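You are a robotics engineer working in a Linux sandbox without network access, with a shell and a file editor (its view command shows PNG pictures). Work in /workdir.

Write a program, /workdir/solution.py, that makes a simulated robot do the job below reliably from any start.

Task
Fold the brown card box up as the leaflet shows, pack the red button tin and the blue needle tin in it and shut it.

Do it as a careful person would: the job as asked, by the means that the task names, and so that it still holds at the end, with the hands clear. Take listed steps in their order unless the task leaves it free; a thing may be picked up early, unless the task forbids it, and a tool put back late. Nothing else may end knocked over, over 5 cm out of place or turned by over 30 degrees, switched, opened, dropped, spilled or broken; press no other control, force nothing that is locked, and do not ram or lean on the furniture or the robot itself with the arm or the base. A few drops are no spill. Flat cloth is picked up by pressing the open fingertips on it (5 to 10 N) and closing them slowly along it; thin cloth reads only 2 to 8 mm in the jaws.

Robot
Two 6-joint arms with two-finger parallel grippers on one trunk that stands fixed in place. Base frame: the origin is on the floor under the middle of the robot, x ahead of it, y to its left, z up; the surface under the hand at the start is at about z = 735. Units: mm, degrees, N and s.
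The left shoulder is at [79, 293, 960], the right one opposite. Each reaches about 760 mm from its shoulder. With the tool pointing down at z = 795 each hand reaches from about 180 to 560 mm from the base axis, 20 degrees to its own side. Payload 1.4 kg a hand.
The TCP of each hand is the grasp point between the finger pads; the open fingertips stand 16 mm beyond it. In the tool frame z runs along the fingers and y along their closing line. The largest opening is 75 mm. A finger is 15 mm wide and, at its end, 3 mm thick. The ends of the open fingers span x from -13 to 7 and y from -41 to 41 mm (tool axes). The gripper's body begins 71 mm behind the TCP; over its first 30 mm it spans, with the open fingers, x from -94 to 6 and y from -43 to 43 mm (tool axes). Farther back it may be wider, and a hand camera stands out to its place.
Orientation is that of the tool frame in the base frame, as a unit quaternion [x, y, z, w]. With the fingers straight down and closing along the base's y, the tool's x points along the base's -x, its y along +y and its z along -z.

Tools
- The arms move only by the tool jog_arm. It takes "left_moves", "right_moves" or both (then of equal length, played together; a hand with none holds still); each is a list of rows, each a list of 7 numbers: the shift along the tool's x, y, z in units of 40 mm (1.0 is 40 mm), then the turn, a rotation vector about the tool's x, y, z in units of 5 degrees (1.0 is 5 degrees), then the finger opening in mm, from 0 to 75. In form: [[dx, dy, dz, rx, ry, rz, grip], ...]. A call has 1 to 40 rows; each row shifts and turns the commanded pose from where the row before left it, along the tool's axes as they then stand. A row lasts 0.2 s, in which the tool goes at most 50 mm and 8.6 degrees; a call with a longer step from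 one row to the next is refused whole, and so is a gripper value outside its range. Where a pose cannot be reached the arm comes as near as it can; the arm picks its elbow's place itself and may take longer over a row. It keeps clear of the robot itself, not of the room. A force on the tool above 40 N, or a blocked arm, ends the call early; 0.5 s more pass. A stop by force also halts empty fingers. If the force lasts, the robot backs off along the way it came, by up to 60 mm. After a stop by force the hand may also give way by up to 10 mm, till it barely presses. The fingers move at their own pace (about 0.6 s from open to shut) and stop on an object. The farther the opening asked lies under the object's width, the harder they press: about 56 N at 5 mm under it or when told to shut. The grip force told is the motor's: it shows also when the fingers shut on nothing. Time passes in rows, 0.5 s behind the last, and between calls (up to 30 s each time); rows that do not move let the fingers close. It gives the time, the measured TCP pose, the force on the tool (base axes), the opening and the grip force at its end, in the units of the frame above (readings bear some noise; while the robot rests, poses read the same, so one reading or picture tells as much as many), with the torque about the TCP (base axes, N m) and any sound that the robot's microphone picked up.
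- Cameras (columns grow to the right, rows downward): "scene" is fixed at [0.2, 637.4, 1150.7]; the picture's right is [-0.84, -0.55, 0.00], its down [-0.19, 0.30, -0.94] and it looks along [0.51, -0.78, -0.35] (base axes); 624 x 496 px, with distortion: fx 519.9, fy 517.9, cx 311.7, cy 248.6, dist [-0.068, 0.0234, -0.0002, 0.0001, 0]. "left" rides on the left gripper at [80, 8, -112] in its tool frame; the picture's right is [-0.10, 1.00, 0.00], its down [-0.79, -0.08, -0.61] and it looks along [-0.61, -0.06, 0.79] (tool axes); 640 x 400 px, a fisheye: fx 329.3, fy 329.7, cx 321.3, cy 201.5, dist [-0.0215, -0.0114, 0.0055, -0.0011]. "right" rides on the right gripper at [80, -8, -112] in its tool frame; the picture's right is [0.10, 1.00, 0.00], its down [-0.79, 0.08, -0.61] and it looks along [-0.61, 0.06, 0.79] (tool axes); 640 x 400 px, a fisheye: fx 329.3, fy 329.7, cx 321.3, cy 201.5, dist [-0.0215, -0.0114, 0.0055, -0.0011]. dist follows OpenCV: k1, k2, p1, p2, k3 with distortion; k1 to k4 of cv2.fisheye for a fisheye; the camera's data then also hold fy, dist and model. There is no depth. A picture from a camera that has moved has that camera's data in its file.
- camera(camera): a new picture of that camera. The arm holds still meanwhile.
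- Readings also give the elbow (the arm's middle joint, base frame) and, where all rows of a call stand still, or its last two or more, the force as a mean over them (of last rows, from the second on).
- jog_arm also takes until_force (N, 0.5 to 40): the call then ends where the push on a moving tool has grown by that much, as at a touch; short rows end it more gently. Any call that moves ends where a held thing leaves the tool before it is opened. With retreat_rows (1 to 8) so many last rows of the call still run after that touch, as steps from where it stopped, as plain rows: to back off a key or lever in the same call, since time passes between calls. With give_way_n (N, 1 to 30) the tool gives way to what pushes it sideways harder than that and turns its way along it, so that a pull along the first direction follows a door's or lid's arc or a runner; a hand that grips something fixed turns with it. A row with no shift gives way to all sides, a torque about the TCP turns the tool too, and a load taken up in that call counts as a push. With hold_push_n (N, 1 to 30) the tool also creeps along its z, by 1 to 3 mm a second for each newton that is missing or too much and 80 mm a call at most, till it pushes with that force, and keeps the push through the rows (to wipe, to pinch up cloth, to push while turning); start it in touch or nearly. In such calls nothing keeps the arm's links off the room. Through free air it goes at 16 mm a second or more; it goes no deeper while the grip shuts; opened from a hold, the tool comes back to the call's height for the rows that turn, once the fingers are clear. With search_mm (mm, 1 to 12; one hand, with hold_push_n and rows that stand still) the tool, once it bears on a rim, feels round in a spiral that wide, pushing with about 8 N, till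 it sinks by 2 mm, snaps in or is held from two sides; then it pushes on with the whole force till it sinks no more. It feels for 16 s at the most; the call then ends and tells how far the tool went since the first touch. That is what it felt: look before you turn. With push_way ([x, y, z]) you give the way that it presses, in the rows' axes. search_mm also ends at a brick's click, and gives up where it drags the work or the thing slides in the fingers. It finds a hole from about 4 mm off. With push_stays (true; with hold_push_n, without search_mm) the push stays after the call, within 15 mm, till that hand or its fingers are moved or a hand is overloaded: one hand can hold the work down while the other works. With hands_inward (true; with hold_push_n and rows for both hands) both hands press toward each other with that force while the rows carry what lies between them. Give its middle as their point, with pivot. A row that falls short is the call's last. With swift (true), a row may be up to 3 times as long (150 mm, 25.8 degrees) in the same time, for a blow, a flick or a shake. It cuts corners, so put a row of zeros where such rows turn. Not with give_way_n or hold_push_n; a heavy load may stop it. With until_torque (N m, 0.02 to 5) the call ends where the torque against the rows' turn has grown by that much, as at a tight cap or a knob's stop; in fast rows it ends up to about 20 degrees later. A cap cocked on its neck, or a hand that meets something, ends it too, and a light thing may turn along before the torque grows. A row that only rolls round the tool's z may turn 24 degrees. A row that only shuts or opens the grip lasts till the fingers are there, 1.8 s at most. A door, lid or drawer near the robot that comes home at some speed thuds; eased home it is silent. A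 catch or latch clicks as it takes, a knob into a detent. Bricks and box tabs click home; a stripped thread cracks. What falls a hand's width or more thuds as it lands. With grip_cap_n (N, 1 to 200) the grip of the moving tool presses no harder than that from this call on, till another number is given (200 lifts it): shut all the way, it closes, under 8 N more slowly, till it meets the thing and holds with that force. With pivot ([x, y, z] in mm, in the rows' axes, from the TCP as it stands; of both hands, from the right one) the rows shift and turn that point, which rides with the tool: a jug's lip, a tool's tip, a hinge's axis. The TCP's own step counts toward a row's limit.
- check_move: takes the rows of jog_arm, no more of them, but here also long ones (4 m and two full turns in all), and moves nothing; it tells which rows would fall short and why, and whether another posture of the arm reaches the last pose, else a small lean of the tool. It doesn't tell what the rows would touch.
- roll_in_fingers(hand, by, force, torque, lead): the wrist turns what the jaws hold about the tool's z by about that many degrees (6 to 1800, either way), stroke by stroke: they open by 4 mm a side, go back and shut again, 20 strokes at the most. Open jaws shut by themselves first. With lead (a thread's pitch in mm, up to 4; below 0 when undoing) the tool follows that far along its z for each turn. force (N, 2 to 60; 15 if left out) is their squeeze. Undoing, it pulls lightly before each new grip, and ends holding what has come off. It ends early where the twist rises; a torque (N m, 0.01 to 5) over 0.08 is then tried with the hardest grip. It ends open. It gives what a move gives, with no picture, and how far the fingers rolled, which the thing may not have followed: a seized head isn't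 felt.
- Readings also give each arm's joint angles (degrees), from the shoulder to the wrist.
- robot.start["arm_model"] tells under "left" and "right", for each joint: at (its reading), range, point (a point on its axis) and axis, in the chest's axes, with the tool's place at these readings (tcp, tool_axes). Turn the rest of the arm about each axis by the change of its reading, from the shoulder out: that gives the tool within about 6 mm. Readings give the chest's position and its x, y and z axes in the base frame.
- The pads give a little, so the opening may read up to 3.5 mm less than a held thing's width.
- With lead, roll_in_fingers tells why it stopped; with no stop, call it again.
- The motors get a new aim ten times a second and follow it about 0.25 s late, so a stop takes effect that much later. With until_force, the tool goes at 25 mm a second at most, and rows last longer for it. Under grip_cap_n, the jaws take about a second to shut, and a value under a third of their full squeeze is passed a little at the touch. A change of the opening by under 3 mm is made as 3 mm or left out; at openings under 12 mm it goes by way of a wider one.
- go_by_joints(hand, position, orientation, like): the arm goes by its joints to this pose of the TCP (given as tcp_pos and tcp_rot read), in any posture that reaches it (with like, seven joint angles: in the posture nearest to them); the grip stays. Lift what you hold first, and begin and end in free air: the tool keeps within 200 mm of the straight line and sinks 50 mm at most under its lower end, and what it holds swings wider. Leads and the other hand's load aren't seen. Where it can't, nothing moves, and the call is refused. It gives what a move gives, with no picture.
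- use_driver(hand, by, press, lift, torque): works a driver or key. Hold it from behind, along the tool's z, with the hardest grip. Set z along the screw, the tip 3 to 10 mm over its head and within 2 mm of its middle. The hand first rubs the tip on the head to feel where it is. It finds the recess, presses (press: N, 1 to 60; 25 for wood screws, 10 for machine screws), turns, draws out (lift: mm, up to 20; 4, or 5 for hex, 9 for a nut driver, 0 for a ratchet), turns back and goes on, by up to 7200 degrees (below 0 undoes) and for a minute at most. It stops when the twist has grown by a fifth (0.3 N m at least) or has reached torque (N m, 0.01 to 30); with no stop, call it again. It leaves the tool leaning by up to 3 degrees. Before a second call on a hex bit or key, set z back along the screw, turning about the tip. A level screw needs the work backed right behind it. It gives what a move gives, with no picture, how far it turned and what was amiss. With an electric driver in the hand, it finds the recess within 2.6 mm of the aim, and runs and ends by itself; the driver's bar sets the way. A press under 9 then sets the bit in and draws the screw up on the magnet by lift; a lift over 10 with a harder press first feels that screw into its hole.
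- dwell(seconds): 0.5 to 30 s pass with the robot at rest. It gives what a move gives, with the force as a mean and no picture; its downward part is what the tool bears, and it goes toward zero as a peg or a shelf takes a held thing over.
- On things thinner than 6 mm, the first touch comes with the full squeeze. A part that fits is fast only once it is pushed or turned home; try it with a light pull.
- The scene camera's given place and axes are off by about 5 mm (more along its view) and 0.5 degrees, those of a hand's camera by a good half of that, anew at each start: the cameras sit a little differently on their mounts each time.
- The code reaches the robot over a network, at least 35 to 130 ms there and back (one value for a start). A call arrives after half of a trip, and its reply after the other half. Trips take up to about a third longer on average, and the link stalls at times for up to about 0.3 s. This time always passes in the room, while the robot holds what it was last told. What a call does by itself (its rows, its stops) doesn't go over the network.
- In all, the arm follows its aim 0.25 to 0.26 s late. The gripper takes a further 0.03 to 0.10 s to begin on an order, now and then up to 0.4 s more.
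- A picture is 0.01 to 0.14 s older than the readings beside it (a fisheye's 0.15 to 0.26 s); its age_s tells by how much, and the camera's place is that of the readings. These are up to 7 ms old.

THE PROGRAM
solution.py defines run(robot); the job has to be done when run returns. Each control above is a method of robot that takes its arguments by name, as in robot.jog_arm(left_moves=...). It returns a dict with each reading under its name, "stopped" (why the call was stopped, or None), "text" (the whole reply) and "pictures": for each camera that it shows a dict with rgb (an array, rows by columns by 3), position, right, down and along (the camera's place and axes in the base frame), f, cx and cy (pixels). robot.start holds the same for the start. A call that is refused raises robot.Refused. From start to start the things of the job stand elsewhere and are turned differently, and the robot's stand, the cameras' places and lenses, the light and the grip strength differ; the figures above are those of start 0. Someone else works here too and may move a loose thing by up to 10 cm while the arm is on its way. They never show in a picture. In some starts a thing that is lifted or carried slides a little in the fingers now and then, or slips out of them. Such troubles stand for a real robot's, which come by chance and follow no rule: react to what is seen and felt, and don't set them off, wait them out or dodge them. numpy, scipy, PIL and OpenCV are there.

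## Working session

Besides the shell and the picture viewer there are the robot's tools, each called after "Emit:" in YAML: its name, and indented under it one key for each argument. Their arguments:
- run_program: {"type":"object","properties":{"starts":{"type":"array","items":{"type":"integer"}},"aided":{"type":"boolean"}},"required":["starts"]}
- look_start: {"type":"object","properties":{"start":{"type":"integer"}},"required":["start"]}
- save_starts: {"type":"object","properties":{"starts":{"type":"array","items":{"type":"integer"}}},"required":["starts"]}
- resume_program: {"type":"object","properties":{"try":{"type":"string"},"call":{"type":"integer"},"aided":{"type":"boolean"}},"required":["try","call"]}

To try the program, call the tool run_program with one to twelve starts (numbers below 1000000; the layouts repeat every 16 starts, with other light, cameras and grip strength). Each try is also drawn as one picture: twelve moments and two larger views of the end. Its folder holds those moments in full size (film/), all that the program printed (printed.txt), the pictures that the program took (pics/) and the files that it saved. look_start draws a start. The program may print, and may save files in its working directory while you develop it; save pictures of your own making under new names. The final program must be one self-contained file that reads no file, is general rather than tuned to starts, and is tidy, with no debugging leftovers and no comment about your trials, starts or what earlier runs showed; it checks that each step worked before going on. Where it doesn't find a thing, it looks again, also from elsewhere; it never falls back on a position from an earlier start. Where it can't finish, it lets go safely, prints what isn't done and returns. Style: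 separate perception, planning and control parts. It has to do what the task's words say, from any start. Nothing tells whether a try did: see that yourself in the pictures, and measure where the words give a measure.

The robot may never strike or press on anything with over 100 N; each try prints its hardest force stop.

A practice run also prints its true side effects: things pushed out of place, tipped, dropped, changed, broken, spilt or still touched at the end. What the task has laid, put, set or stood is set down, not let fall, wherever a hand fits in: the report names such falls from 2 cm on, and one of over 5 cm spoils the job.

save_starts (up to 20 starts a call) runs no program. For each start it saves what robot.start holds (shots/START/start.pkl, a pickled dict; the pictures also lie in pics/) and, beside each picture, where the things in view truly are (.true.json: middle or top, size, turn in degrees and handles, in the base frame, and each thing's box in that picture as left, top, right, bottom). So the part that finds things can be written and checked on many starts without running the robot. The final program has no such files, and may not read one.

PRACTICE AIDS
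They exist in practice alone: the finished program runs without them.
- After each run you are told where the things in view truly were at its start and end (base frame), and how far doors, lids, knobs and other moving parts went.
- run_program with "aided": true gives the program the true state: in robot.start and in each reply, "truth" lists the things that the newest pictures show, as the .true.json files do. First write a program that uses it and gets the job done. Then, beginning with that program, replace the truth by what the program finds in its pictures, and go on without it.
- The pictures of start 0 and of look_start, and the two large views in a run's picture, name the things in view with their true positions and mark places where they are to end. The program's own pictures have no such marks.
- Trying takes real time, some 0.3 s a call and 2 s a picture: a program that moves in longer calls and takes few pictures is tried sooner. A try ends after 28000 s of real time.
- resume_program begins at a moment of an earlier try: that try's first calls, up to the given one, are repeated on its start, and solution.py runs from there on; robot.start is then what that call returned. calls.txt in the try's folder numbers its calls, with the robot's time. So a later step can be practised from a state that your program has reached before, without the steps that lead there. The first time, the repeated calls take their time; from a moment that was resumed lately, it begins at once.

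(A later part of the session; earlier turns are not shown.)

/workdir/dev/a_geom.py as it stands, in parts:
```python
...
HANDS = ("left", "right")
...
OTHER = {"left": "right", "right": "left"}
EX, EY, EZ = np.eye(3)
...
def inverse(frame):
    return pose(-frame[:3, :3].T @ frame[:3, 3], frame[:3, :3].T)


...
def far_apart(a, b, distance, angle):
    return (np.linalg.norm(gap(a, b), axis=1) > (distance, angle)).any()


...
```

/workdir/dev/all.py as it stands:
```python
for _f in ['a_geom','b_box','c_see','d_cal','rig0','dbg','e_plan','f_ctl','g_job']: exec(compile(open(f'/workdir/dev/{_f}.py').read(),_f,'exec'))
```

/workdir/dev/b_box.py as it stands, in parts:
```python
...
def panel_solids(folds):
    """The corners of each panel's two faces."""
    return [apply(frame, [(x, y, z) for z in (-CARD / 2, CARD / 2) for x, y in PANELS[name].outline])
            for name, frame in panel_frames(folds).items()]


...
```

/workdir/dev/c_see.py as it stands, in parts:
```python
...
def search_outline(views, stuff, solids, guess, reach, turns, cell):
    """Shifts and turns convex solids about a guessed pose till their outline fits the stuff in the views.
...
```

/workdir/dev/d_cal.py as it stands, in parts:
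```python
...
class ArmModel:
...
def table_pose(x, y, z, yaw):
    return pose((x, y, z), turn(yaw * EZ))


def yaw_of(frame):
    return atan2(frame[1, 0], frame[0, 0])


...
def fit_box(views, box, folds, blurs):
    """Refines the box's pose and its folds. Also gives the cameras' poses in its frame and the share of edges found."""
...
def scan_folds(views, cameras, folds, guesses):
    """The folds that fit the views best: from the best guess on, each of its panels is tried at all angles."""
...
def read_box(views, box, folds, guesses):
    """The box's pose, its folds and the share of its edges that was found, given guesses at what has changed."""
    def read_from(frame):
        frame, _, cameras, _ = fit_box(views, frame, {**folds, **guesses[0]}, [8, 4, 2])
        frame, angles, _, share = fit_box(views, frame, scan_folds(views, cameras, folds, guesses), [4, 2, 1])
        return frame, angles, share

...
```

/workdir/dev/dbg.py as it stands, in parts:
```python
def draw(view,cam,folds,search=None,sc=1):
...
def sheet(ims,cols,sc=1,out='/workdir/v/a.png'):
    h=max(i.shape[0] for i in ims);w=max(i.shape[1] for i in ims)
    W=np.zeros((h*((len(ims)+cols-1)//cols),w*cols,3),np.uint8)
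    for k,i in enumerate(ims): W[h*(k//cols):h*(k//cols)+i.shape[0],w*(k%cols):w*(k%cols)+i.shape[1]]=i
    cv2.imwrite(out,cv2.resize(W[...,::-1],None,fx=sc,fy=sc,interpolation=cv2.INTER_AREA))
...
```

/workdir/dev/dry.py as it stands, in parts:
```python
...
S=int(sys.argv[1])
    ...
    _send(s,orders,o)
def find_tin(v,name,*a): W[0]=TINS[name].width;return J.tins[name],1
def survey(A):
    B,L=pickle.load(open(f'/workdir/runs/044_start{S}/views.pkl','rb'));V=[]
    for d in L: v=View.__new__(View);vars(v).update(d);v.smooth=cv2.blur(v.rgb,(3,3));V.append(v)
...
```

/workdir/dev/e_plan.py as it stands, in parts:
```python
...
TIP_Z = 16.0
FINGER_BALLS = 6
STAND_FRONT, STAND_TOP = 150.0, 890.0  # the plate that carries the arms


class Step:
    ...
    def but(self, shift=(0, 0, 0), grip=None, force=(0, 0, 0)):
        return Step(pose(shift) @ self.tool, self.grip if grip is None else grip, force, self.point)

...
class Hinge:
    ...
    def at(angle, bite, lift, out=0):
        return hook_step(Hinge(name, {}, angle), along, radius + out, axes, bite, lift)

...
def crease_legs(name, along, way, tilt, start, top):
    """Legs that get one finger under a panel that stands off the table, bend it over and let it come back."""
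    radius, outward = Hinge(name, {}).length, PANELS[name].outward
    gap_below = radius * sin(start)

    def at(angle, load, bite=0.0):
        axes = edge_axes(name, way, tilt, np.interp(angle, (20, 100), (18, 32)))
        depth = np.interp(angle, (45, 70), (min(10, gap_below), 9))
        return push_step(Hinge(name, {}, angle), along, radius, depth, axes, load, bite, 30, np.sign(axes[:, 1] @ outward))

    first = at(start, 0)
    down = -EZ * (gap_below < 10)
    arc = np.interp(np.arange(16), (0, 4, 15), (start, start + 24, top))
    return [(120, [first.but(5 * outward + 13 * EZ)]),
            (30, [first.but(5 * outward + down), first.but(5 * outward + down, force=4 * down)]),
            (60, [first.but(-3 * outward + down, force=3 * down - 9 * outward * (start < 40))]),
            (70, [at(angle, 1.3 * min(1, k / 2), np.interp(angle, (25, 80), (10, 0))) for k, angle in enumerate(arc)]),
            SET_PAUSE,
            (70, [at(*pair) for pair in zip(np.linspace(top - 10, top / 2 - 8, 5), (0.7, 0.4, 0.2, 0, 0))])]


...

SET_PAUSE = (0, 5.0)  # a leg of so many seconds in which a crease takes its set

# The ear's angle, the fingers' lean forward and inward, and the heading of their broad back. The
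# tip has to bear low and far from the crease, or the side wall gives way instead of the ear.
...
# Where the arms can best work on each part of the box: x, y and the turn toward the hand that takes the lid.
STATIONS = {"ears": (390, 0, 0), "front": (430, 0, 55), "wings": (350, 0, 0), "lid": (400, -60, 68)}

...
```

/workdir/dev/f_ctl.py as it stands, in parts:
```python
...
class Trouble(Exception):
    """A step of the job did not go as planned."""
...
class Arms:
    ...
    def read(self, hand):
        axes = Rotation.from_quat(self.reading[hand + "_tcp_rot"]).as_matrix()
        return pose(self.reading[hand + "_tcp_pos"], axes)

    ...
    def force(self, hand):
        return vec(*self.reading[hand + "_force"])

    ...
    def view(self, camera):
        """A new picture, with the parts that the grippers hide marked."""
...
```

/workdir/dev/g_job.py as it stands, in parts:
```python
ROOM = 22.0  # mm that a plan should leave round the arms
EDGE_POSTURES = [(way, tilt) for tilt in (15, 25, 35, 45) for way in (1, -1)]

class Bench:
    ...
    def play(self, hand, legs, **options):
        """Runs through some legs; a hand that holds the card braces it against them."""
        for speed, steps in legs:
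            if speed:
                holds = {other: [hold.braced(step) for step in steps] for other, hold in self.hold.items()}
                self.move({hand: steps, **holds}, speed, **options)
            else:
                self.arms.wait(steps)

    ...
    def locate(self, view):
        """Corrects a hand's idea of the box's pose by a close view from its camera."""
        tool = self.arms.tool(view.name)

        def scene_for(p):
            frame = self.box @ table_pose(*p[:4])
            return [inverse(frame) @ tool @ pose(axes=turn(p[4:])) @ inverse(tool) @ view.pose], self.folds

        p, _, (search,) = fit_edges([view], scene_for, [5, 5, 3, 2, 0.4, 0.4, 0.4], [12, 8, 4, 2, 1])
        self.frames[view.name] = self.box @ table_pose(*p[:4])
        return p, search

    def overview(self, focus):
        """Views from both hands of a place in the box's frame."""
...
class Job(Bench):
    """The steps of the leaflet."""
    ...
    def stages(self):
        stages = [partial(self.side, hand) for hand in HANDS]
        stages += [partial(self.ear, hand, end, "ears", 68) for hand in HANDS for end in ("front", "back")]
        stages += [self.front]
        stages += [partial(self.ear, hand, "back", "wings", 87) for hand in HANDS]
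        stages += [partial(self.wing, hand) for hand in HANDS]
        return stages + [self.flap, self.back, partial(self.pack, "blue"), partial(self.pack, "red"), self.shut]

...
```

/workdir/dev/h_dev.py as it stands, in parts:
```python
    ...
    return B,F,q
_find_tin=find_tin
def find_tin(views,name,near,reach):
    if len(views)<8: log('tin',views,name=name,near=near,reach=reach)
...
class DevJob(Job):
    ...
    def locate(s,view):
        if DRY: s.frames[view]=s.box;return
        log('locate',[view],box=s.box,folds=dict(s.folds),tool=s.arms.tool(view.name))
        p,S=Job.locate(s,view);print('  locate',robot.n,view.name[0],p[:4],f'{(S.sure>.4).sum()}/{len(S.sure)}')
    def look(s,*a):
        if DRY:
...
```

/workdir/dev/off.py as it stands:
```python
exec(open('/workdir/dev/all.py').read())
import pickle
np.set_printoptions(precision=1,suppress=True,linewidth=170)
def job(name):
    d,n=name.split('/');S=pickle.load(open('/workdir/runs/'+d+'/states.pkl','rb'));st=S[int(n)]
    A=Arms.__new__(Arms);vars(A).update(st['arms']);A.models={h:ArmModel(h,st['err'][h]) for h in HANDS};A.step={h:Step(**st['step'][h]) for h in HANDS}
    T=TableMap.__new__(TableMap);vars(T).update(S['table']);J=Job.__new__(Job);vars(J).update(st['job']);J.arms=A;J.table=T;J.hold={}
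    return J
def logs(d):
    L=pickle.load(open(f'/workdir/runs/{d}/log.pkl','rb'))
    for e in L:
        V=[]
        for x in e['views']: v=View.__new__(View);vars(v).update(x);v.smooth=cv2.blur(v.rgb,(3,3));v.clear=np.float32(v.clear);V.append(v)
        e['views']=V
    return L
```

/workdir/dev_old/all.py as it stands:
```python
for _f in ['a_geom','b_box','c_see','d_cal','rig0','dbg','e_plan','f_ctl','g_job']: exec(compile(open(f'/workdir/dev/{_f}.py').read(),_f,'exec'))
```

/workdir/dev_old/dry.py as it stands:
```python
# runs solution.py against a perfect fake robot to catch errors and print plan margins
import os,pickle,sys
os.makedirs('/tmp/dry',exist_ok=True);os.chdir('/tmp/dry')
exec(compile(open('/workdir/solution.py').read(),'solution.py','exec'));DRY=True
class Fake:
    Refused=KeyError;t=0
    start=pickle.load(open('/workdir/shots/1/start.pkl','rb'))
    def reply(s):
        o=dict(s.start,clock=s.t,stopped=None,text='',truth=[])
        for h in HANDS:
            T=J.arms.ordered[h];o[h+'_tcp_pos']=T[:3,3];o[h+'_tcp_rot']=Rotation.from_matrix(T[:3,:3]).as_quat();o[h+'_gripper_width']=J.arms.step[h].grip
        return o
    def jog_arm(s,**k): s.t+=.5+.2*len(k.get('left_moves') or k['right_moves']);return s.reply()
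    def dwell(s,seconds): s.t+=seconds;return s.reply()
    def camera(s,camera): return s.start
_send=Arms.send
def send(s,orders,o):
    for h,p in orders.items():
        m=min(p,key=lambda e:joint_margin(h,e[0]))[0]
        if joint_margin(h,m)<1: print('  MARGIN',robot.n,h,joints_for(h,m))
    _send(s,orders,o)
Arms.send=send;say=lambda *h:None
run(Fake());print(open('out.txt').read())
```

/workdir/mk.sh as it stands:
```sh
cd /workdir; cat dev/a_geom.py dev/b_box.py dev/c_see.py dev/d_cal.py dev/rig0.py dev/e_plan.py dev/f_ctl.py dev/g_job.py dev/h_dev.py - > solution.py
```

```bash
cd /workdir && python3 - <<'E'
import re
def sub(f,a,b):
    s=open(f).read();assert s.count(a)==1,(f,a,s.count(a));open(f,'w').write(s.replace(a,b))
e='dev/e_plan.py';g='dev/g_job.py'
sub(e,'''    arc = np.interp(np.arange(16), (0, 4, 15), (start, start + 24, top))
    return [(120, [first.but(5 * outward + 13 * EZ)]),''','''    load = 1.3 if start < 40 else 0.5  # a crease that has been bent before is limp
    arc = np.interp(np.arange(14), (0, 4, 13), (start, start + 24, min(top, 140)))
    return [(120, [first.but(5 * outward + 13 * EZ)] * 3),''')
sub(e,'''            (70, [at(angle, 1.3 * min(1, k / 2), np.interp(angle, (25, 80), (10, 0))) for k, angle in enumerate(arc)]),
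''','''            (70, [at(angle, load * min(1, k / 2), np.interp(angle, (25, 80), (10, 0))) for k, angle in enumerate(arc)]),
            (FEELING, [at(angle, 1.3, 1) for angle in np.arange(top, 140, -3.5)[::-1]]),
''')
sub(e,'''SET_PAUSE = (0, 5.0)  # a leg of so many seconds in which a crease takes its set

''','')
sub(e,'''FINGER_BALLS = 6
''','''FINGER_BALLS = 6
SET_PAUSE = (0, 5.0)  # a leg of so many seconds in which a crease takes its set
FEELING = -1  # for a leg's speed: its steps are taken one by one, as long as the hand does not press hard
''')
sub(e,'''STATIONS = {"ears": (390, 0, 0), "front"''','''STATIONS = {"first ears": (380, 0, -30), "last ears": (380, 0, 30), "front"''')
sub(g,'''            if speed:
                holds''','''            if speed == FEELING:
                for step in steps:
                    if np.linalg.norm(self.arms.force(hand)) < PRESS_LIMIT:
                        self.play(hand, [(30, [step])])
            elif speed:
                holds''')
sub(g,'''EDGE_POSTURES =''','''PRESS_LIMIT = 28.0
EDGE_POSTURES =''')
sub(g,'''        stages += [partial(self.ear, hand, end, "ears", 68) for hand in HANDS for end in ("front", "back")]
''','''        for hand, station in ((self.lid_hand, "first ears"), (self.front_hand, "last ears")):
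            stages += [partial(self.ear, hand, "front", station, 68), partial(self.ear, OTHER[hand], "back", station, 68)]
''')
E
cat dev/c_see.py
```

```text
CAMERA_MOUNT = {
    "left": pose((81.7, 9.2, -110.8), Rotation.from_matrix(
        [[-0.0959, -0.7866, -0.6099], [0.9954, -0.0758, -0.0587], [0, -0.6128, 0.7903]]).as_matrix()),
    "right": pose((79.9, -9.3, -110.9), Rotation.from_matrix(
        [[0.0993, -0.7866, -0.6094], [0.9951, 0.0787, 0.0605], [0, -0.6124, 0.7905]]).as_matrix()),
}


def hand_solids(opening):
    """Corner points of convex solids that cover the gripper, in tool axes."""
    finger = vec((4, 0, 16), (-5, 0, 16), (4, 3, 16), (-5, 3, 16), (7, 0, -62), (-62, 0, -62),
                 (7, 32, -62), (-40, 32, -62))
    solids = [(finger + opening / 2 * EY) * (1, s, 1) for s in (1, -1)]
    reach = max(43, opening / 2 + 32)
    solids.append(vec(*[(x, y, z) for x in (7, -94) for y in (-reach, reach) for z in (-62, -75)]))
    solids.append(vec(*[(x, y, z) for x in (7, -94) for y in (-45, 45) for z in (-75, -230)]))
    return solids


class EdgeMarks:
    """Points along the cut edges and the creases of the blank."""

    def __init__(self, spacing=5.0):
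        rows = []
        for index, (name, panel) in enumerate(PANELS.items()):
            corners = panel.outline
            area = cv2.contourArea(corners.astype(np.float32), True)
            edges = [(a, b, np.sign(area), k == 0) for k, (a, b) in enumerate(zip(corners, np.roll(corners, -1, 0)))]
            if name == "floor":
                edges = []
                for s in (1, -1):
                    slot = vec((-71.7, 20.5), (-67, 20.5), (-67, 60), (-71.7, 60)) * (1, s)
                    edges += [(a, b, -s, False) for a, b in zip(slot, np.roll(slot, -1, 0))]
            children = [child for child in PANELS.values() if child.parent == name]
            for a, b, side, crease in edges:
                along = unit(b - a)
                count = max(1, round(np.linalg.norm(b - a) / spacing))
                for share in (np.arange(count) + 0.5) / count:
                    point = np.append(a + share * (b - a), 0)
                    if not any(abs((point - c.pivot) @ c.outward) < 0.1 for c in children):
                        rows.append([index, crease, *point, *along, 0, side * along[1], -side * along[0], 0])
        rows = np.array(rows)
        self.panel, self.crease = rows[:, 0].astype(int), rows[:, 1] > 0
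        self.point, self.along, self.outward = rows[:, 2:5], rows[:, 5:8], rows[:, 8:11]


MARKS = EdgeMarks()


def stacked_frames(folds):
    return np.array(list(panel_frames(folds).values()))


def carry(frames, points, shift=1.0):
    return np.einsum("nij,nj->ni", frames[:, :3, :3], points) + shift * frames[:, :3, 3]


def hidden_by_card(frames, eye, points, margin=2.0):
    """Which points lie behind some panel, seen from the eye."""
    hidden = np.zeros(len(points), bool)
    for frame, panel in zip(frames, PANELS.values()):
        a, b = apply(inverse(frame), eye), apply(inverse(frame), points)
        crosses = (a[2] * b[:, 2] < 0) & (np.abs(b[:, 2]) > 0.3)
        hit = a + (b - a) * (a[2] / np.where(crosses, a[2] - b[:, 2], 1))[:, None]
        low, high = panel.outline.min(0) - margin, panel.outline.max(0) + margin
        hidden |= crosses & (hit[:, :2] > low).all(1) & (hit[:, :2] < high).all(1)
    return hidden


def sample(image, pixels):
    flat = np.asarray(pixels, np.float32).reshape(len(pixels), -1, 2)
    values = cv2.remap(image, flat[..., 0], flat[..., 1], cv2.INTER_LINEAR)
    return values.reshape(np.shape(pixels)[:-1] + image.shape[2:])


def tint(rgb):
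    """Two log ratios of the colour channels, free of brightness."""
    logs = np.log(np.asarray(rgb, np.float32).clip(0) + 4)
    return np.stack([logs[..., 0] - logs[..., 1], logs[..., 1] - logs[..., 2]], -1)


def clear_mask(view, solids, grow=5):
    """Ones where the picture shows the room; the solids are in the camera's frame."""
    height, width = view.rgb.shape[:2]
    blocked = np.ones((height, width), np.uint8)
    blocked[1:-1, 1:-1] = 0
    if view.fisheye:
        rows, columns = np.indices(blocked.shape)
        blocked[np.hypot(columns - view.centre[0], rows - view.centre[1]) > view.focal[0]] = 1
    for solid in solids:
        between = np.linspace(solid[:, None], solid[None], 5).reshape(-1, 3)
        between = between[between[:, 2] > 0.3 * np.linalg.norm(between, axis=1)]
        if len(between) > 2:
            pixels = view.project(np.eye(4), between).astype(np.int32)
            cv2.fillConvexPoly(blocked, cv2.convexHull(pixels), 1)
    return 1.0 - cv2.dilate(blocked, np.ones((2 * grow + 1,) * 2, np.uint8)).astype(np.float32)


def table_tint(view):
    """The tint of the table, which is the greenest wide area in front of the robot."""
    pixels = view.project(view.pose, np.mgrid[250:650:10, -400:400:10, :1].reshape(3, -1).T + TABLE_Z * EZ)
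    colours = sample(view.smooth, pixels)
    tints = tint(colours[(sample(view.clear, pixels) > 0.99) & (colours.max(1) > 45)])
    return np.median(tints[tints[:, 0] < np.percentile(tints[:, 0], 20) + 0.05], 0)


def evidence(view, stuff):
    """For each pixel 1 if its colour speaks for the stuff, -1 if against it, else 0."""
    red, yellow = np.moveaxis(tint(view.smooth) - view.table_tint, -1, 0)
    lit = view.smooth.max(2) > 40
    table = (np.abs(red) < 0.06) & (np.abs(yellow) < 0.11)
    if stuff == "table":
        return view.clear * (2 * (lit & table).astype(np.float32) - 1)
    if stuff == "card":
        card = (red > 0.15) & (red < 0.65) & (np.abs(yellow - 0.85 * red) < 0.16)
        return view.clear * lit * (card.astype(np.float32) - table)
    paint = (red > 0.35) & (red - yellow > 0.3) if stuff == "red" else (red < 0.03) & (yellow < -0.22)
    paint = cv2.morphologyEx((lit & paint).astype(np.uint8), cv2.MORPH_CLOSE, np.ones((5, 5), np.uint8))
    for patch in cv2.findContours(paint, cv2.RETR_EXTERNAL, cv2.CHAIN_APPROX_SIMPLE)[0]:
        cv2.fillConvexPoly(paint, cv2.convexHull(patch), 1)
    return view.clear * (2 * paint.astype(np.float32) - 1)


def search_outline(views, stuff, solids, guess, reach, turns, cell):
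    """Shifts and turns convex solids about a guessed pose till their outline fits the stuff in the views.

    Returns the pose and the fit, which is 1 for each view that agrees in full.
    """
    half = int(1.2 * max(np.linalg.norm(solid, axis=1).max() + 30 for solid in solids) / cell)
    steps = cell * np.arange(-half - reach // cell, half + reach // cell + 1)
    ground = guess[:3, 3] + np.stack(np.meshgrid(steps, steps, [0]), -1)[:, :, 0]
    maps = [sample(evidence(view, stuff), view.project(view.pose, ground)) for view in views]
    best = (guess, -np.inf)
    for angle in turns:
        axes = turn(angle * EZ) @ guess[:3, :3]
        total = 0
        for view, seen in zip(views, maps):
            eye = view.pose[:3, 3] - guess[:3, 3]
            inside = np.zeros((2 * half + 1,) * 2, np.float32)
            for solid in solids:
                rays = solid @ axes.T - eye
                shadow = (eye + rays * eye[2] / np.maximum(-rays[:, 2:], 10))[:, :2] / cell + half
                cv2.fillConvexPoly(inside, cv2.convexHull(np.int32(16 * shadow)), 1, shift=4)
            ring = cv2.dilate(inside, np.ones((half // 8 * 2 + 1,) * 2, np.uint8)) - inside
            total = total + cv2.matchTemplate(seen, inside / inside.sum() - ring / ring.sum(), cv2.TM_CCORR) / 2
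        _, fit, _, (column, row) = cv2.minMaxLoc(total)
        if fit > best[1]:
            best = (pose(ground[row + half, column + half], axes), fit)
    return best


def silhouette(view, camera, folds):
    """Ones where the picture should show card, for a camera pose in the box's frame."""
    mask = np.zeros(view.clear.shape, np.float32)
    for frame, panel in zip(stacked_frames(folds), PANELS.values()):
        cv2.fillPoly(mask, [np.int32(16 * view.project(camera, apply(frame, panel.rim)))], 1, shift=4)
    return mask


def aim_by_silhouette(view, camera, reach=50):
    """Turns the camera till the flat blank's silhouette lies on the card in the picture."""
    seen = np.pad(evidence(view, "card"), reach)
    shift = vec(*cv2.minMaxLoc(cv2.matchTemplate(seen, silhouette(view, camera, {}), cv2.TM_CCORR))[3]) - reach
    return camera @ pose(axes=turn(np.degrees(vec(shift[1], -shift[0], 0) / view.focal[0])))


class EdgeSearch:
    """Scores, across each visible edge of the model, where the picture shows that edge."""

    def __init__(self, view, camera, folds, reach):
        self.view = view
        frames = stacked_frames(folds)
        own = frames[MARKS.panel]
        eye = camera[:3, 3]
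        sight = unit(eye - carry(own, MARKS.point))
        facing = (own[:, :3, 2] * sight).sum(1)
        flat = MARKS.point + np.outer(np.sign(facing), EZ) * CARD / 2
        bent = np.array([abs(folds.get(name, 0.0)) for name in PANELS])[MARKS.panel]
        inset = np.where(facing > 0, CARD / 2 * np.tan(np.radians(np.minimum(bent, 120)) / 2), 0)
        flat -= MARKS.outward * (MARKS.crease * inset)[:, None]
        points = carry(own, flat)
        outward = carry(own, MARKS.outward, 0)
        pixel = view.project(camera, points)
        along = unit(view.project(camera, points + carry(own, MARKS.along, 0)) - pixel)
        normal = along[:, ::-1] * (1, -1)
        scale = ((view.project(camera, points + outward) - pixel) * normal).sum(1)
        normal *= np.sign(scale)[:, None]
        far_face = view.project(camera, carry(own, flat * (1, 1, -1)))
        band = np.maximum(((far_face - pixel) * normal).sum(1), 0) * ~MARKS.crease
        keep = (np.abs(facing) > 0.15) & (~MARKS.crease | (bent > 35)) & (sample(view.clear, pixel) > 0.99)
        keep &= ~hidden_by_card(frames, eye, points) & (MARKS.crease | ~self.in_slit(frames, points + 4 * outward, own))
        self.panel, self.flat, self.crease = MARKS.panel[keep], flat[keep], MARKS.crease[keep]
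        self.pixel, self.normal = pixel[keep], normal[keep]
        self.offsets = np.arange(-reach, reach + 1.0)
        self.score = np.zeros((keep.sum(), len(self.offsets)))
        if keep.any():
            self.score = self.scores(along[keep], np.minimum(band[keep], 12), reach)
        self.place = self.peaks()

    @staticmethod
    def in_slit(frames, beyond, own):
        """Edges that have a panel lying flush right beside them."""
        flush = np.zeros(len(beyond), bool)
        for frame, panel in zip(frames, PANELS.values()):
            p = apply(inverse(frame), beyond)
            hull = panel.outline
            inside = (p[:, :2] > hull.min(0)).all(1) & (p[:, :2] < hull.max(0)).all(1) & (np.abs(p[:, 2]) < 4)
            other = np.array([q is not panel for q in PANELS.values()])[MARKS.panel]
            flush |= inside & other & (np.abs(own[:, :3, 2] @ frame[:3, 2]) > 0.95)
        return flush

    def scores(self, along, band, reach):
        """Fits card face, dark cut face and background to the colours at each offset."""
        window = np.arange(-5.0, 18.0)
        steps = np.arange(-reach + window[0], reach + window[-1] + 1)
        line = self.pixel[:, None] + steps[None, :, None] * self.normal[:, None]
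        image = self.view.rgb.astype(np.float32)
        colours = np.mean([sample(image, line + k * along[:, None]) for k in (-2, 0, 2)], 0)
        strips = np.lib.stride_tricks.sliding_window_view(colours, len(window), 1)
        face = np.tile(1 / (1 + np.exp(2.2 * window)), (len(band), 1))
        beyond = 1 / (1 + np.exp(2.2 * (band[:, None] - window)))
        weight = (window <= band[:, None] + 5) * np.minimum(1, 3 / np.maximum(band, 1e-3)[:, None] + face + beyond)
        weight /= weight.sum(1, keepdims=True)
        basis = np.stack([face + 0.25 * (1 - face - beyond), beyond], 2)
        weighted = basis * weight[..., None]
        solver = weighted @ np.linalg.inv(basis.transpose(0, 2, 1) @ weighted)
        fitted = strips @ solver[:, None]
        mean = strips @ weight[:, None, :, None]
        misfit = strips - fitted @ basis.transpose(0, 2, 1)[:, None]
        contrast = vec((1, 1, 1), (6, -6, 0), (0, 3, -3)) / 3

        def power(values):
            return (((contrast @ values) ** 2).sum(2) * weight[:, None]).sum(2)

        gain = np.maximum(power(strips - mean) - 1.5 * power(misfit), 0)
        strength = np.sqrt(gain) / (mean[..., 0].mean(2) + 10)
        red, yellow = np.moveaxis(tint(fitted[..., 0]) - self.view.table_tint, -1, 0)
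        off_colour = ((red - red.clip(0.24, 0.42)) / 0.09) ** 2 + ((yellow - 0.85 * red) / 0.2) ** 2
        clear = sample(self.view.clear, self.pixel[:, None] + self.offsets[None, :, None] * self.normal[:, None])
        self.trust = np.exp(-0.5 * np.maximum(off_colour - 1, 0)) * clear
        return strength

    def peaks(self):
        """Keeps the local maxima of the scores and returns their places to a fraction of a pixel."""
        s = self.score
        if not len(s):
            return s
        before, after = np.roll(s, 1, 1), np.roll(s, -1, 1)
        peak = (s > before) & (s >= after)
        peak[:, [0, -1]] = False
        place = self.offsets + 0.5 * (after - before) / np.maximum(2 * s - before - after, 1e-6) * peak
        self.score = peak * self.trust * s**2 / (s**2 + 0.07**2) * (s > 0.025)
        return place

    def predict(self, camera, frames):
        pixels = self.view.project(camera, carry(frames[self.panel], self.flat))
        return ((pixels - self.pixel) * self.normal).sum(1)

    def match(self, predicted, blur):
        """The likely offset of each edge near the predicted one, and how sure it is."""
        likely = self.score * np.exp(-0.5 * ((self.place - predicted[:, None]) / blur) ** 2)
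        total = likely.sum(1)
        return (likely * self.place).sum(1) / (total + 1e-12), total / (total + 0.25)


def fit_edges(views, scene_for, spread, blurs, start=None):
    """Fits parameters to the edges in some views.

    scene_for(parameters) gives the cameras' poses in the box's frame and the
    folds. The prior is zero with the given spread, the search narrows through
    the blurs (pixels). Returns the parameters, the information that the
    pictures give on them, and each view's search with the sureness of its edges.
    """
    spread = np.asarray(spread, float)
    prior = np.diag(spread**-2) if spread.ndim == 1 else np.linalg.inv(spread)
    x = np.zeros(len(prior)) if start is None else np.array(start, float)

    def predict(parameters):
        cameras, folds = scene_for(parameters)
        frames = stacked_frames(folds)
        return [s.predict(camera, frames) for s, camera in zip(searches, cameras)]

    for blur in blurs:
        cameras, folds = scene_for(x)
        searches = [EdgeSearch(v, camera, folds, int(3 * blur) + 3) for v, camera in zip(views, cameras)]
        origin, here = x.copy(), predict(x)
        slopes = [np.array(s).T for s in zip(*[[(b - a) / 0.05 for a, b in zip(here, predict(x + 0.05 * d))]
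                                               for d in np.eye(len(x))])]
        for _ in range(6):
            information, pull = np.zeros_like(prior), -prior @ x
            for search, base, slope in zip(searches, here, slopes):
                predicted = base + slope @ (x - origin)
                found, search.sure = search.match(predicted, blur)
                search.miss = found - predicted
                weight = search.sure * np.where(search.crease, 0.2, 1) / (1 + 0.4 * blur) ** 2
                information += slope.T @ (slope * weight[:, None])
                pull += slope.T @ (weight * search.miss)
            x = x + np.linalg.solve(information + prior, pull)
    return x, information, searches


def nudge(six):
    return pose(six[:3], turn(six[3:6]))
```

```bash
cd /workdir && cat > /tmp/a.py <<'E'
exec(open('/workdir/dev/off.py').read())
import time
L=logs('045_start9');ims=[]
for e in L:
    if e['kind']=='look' and e['n'] in(140,158):
        t=time.time();B,F,q=read_box(e['views'],e['box'],e['folds'],e['guesses']);print(e['n'],e['box'][:2,3],B[:2,3],yaw_of(B),q,time.time()-t,{k:round(v) for k,v in F.items() if v},{k:round(v) for k,v in e['true'].items() if abs(v)>1},e['things']['brown card box']['centre'])
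        for g in e['guesses']:
            r,f=search_outline(e['views'],'card',panel_solids({**e['folds'],**g}),e['box'],160,range(-40,41,5),4);print(r[:2,3],yaw_of(r),f)
        ims+=[draw(v,inverse(B)@v.pose,F) for v in e['views']]
sheet(ims,2)
E
python3 /tmp/a.py
```

```text
140 [348.9  -2.1] [358.3  -4.9] -0.7160191044446453 0.6017699115044248 1.4833016395568848 {'left side': 87, 'left back ear': -44, 'right side': 91, 'right front ear': -34, 'right back ear': -39} {'left front ear': 5, 'left side': 90, 'left back ear': -44, 'right side': 91, 'right front ear': -39, 'right back ear': -39} [340.0, -3.0, 737.0]
[344.9  -2.1] -0.22618228833536977 0.9704419374465942
[348.9  -2.1] -0.22618228833536977 0.9881534576416016
158 [358.3  -4.9] [339.5  -7.6] -0.7712165627698319 0.6986564299424184 1.436760663986206 {'left side': 90, 'left front ear': 6, 'left back ear': -43, 'right side': 90, 'right front ear': -39, 'right back ear': -39} {'left front ear': 5, 'left side': 91, 'left back ear': -44, 'right side': 89, 'right front ear': -39, 'right back ear': -39} [334.0, -5.0, 737.0]
[338.3  -4.9] -0.7160191044446453 1.003158450126648
[338.3  -4.9] -0.7160191044446453 1.0193382501602173
```

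View /workdir/v/a.png

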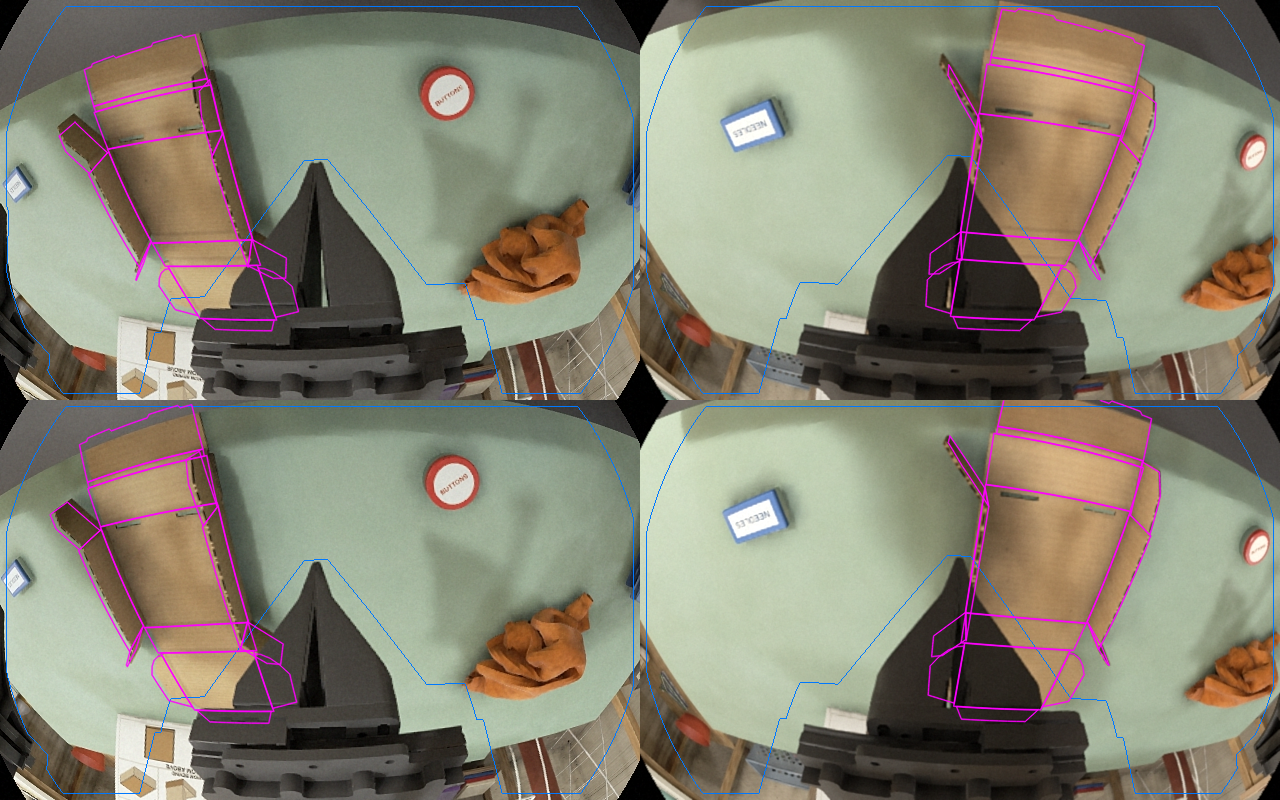

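```bash
cd /workdir && cat > ed.py <<'E'
def sub(f,a,b):
    f=dict(a='a_geom',b='b_box',c='c_see',d='d_cal',e='e_plan',f='f_ctl',g='g_job',h='h_dev').get(f,f);f=f'/workdir/dev/{f}.py'
    s=open(f).read();assert s.count(a)==1,(f,a,s.count(a));open(f,'w').write(s.replace(a,b))
def between(f,a,z,b):
    f=dict(a='a_geom',b='b_box',c='c_see',d='d_cal',e='e_plan',f='f_ctl',g='g_job',h='h_dev').get(f,f);f=f'/workdir/dev/{f}.py'
    s=open(f).read();assert s.count(a)==1,(f,a,s.count(a));i=s.index(a);j=s.index(z,i+1) if z else len(s);open(f,'w').write(s[:i]+b+s[j:])
E
python3 - <<'E'
exec(open('/workdir/ed.py').read())
between('d','    def read_from(frame):','\n\ndef find_tin(','''    readings = []
    for guess in guesses:
        solids = panel_solids({**folds, **guess})
        rough, _ = search_outline(views, "card", solids, box, 160, range(-40, 41, 5), 4)
        rough, _ = search_outline(views, "card", solids, rough, 40, range(-6, 7, 2), 4)
        for start in (box, rough) if far_apart(rough, box, 7, 3) else (box,):
            frame, _, cameras, _ = fit_box(views, start, {**folds, **guess}, [8, 4, 2])
            frame, angles, _, share = fit_box(views, frame, scan_folds(views, cameras, folds, guesses), [4, 2, 1])
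            readings.append((frame, angles, share))
    return max(readings, key=lambda reading: reading[2])
''')
sub('g','''        self.frames[view.name] = self.box @ table_pose(*p[:4])
        return p, search
''','''        self.frames[view.name] = self.box @ table_pose(*p[:4])
        if (search.sure > 0.4).sum() < 0.45 * len(search.sure) - 5 or far_apart(self.frames[view.name], self.box, 14, 5):
            raise Trouble("the box is not where it was")
''')
sub('h','''        p,S=Job.locate(s,view);print('  locate',robot.n,view.name[0],p[:4],f'{(S.sure>.4).sum()}/{len(S.sure)}')
''','''        try: Job.locate(s,view)
        finally: p,_,(S,)=FIT[0];print('  locate',robot.n,view.name[0],p[:4],f'{(S.sure>.4).sum()}/{len(S.sure)}')
''')
sub('h','''_find_tin=find_tin
''','''_fit_edges=fit_edges;FIT=[0]
def fit_edges(*a): FIT[0]=_fit_edges(*a);return FIT[0]
_find_tin=find_tin
''')
E
sh mk.sh </dev/null; python3 dev/dry.py 2 | tail -30 | cut -c1-170
```

```text
LOOK 110 205 [380.   0.] -30
  plan r ease 31 z[ 0.3  0.5 -0.8]; hold [-35.  30.] ease 30 apart 38 card 4
LOOK 120 229 [380.   0.] -30
LOOK 129 243 [430.   0.] -55
  plan l ease 65 z[ 0.2  0.3 -1. ]; hold [50.  0.] ease 39 apart 47 card 14
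LOOK 140 261 [430.   0.] -55
  plan l ease 60 z[ 0.5  0.3 -0.8]; hold [50.  0.] ease 34 apart 31 card -0
LOOK 156 295 [430.   0.] -55
LOOK 165 311 [350.   0.] 0
  plan l ease 47 z[ 0.2 -0.5 -0.8]; hold [-35. -30.] ease 28 apart 23 card -4
LOOK 175 333 [350.   0.] 0
  plan r ease 47 z[ 0.2  0.5 -0.8]; hold [-35.  30.] ease 28 apart 23 card -4
LOOK 185 355 [350.   0.] 0
  plan l ease 44 z[ 0.3 -0.2 -1. ]; hold [190. -40.] ease 58 apart 38 card 47
LOOK 210 394 [350.   0.] 0
  plan r ease 44 z[ 0.3  0.2 -1. ]; hold [190.  40.] ease 19 apart 27 card 0
LOOK 235 436 [350.   0.] 0
LOOK 244 453 [400.  60.] -68
  plan r ease 67 z[-0.2  0.3 -1. ]; hold [140.   0.] ease 24 apart 47 card 12
LOOK 261 492 [400.  60.] -68
  plan r ease 62 z[-0.4  0.  -0.9]; hold [-20.   0.] ease 19 apart 27 card 0
LOOK 272 515 [400.  60.] -68
  plan r ease 32 z[-0.6  0.3 -0.8]; hold [-20.   0.] ease 30 apart 42 card 5
LOOK 282 543 [400.  60.] -68
  carry blue [373.1  49.1 735.4]
  carry red [431.5  72.7 735.4]
LOOK 327 630 [400.  60.] -68
DONE
real 12 cpu 13
```

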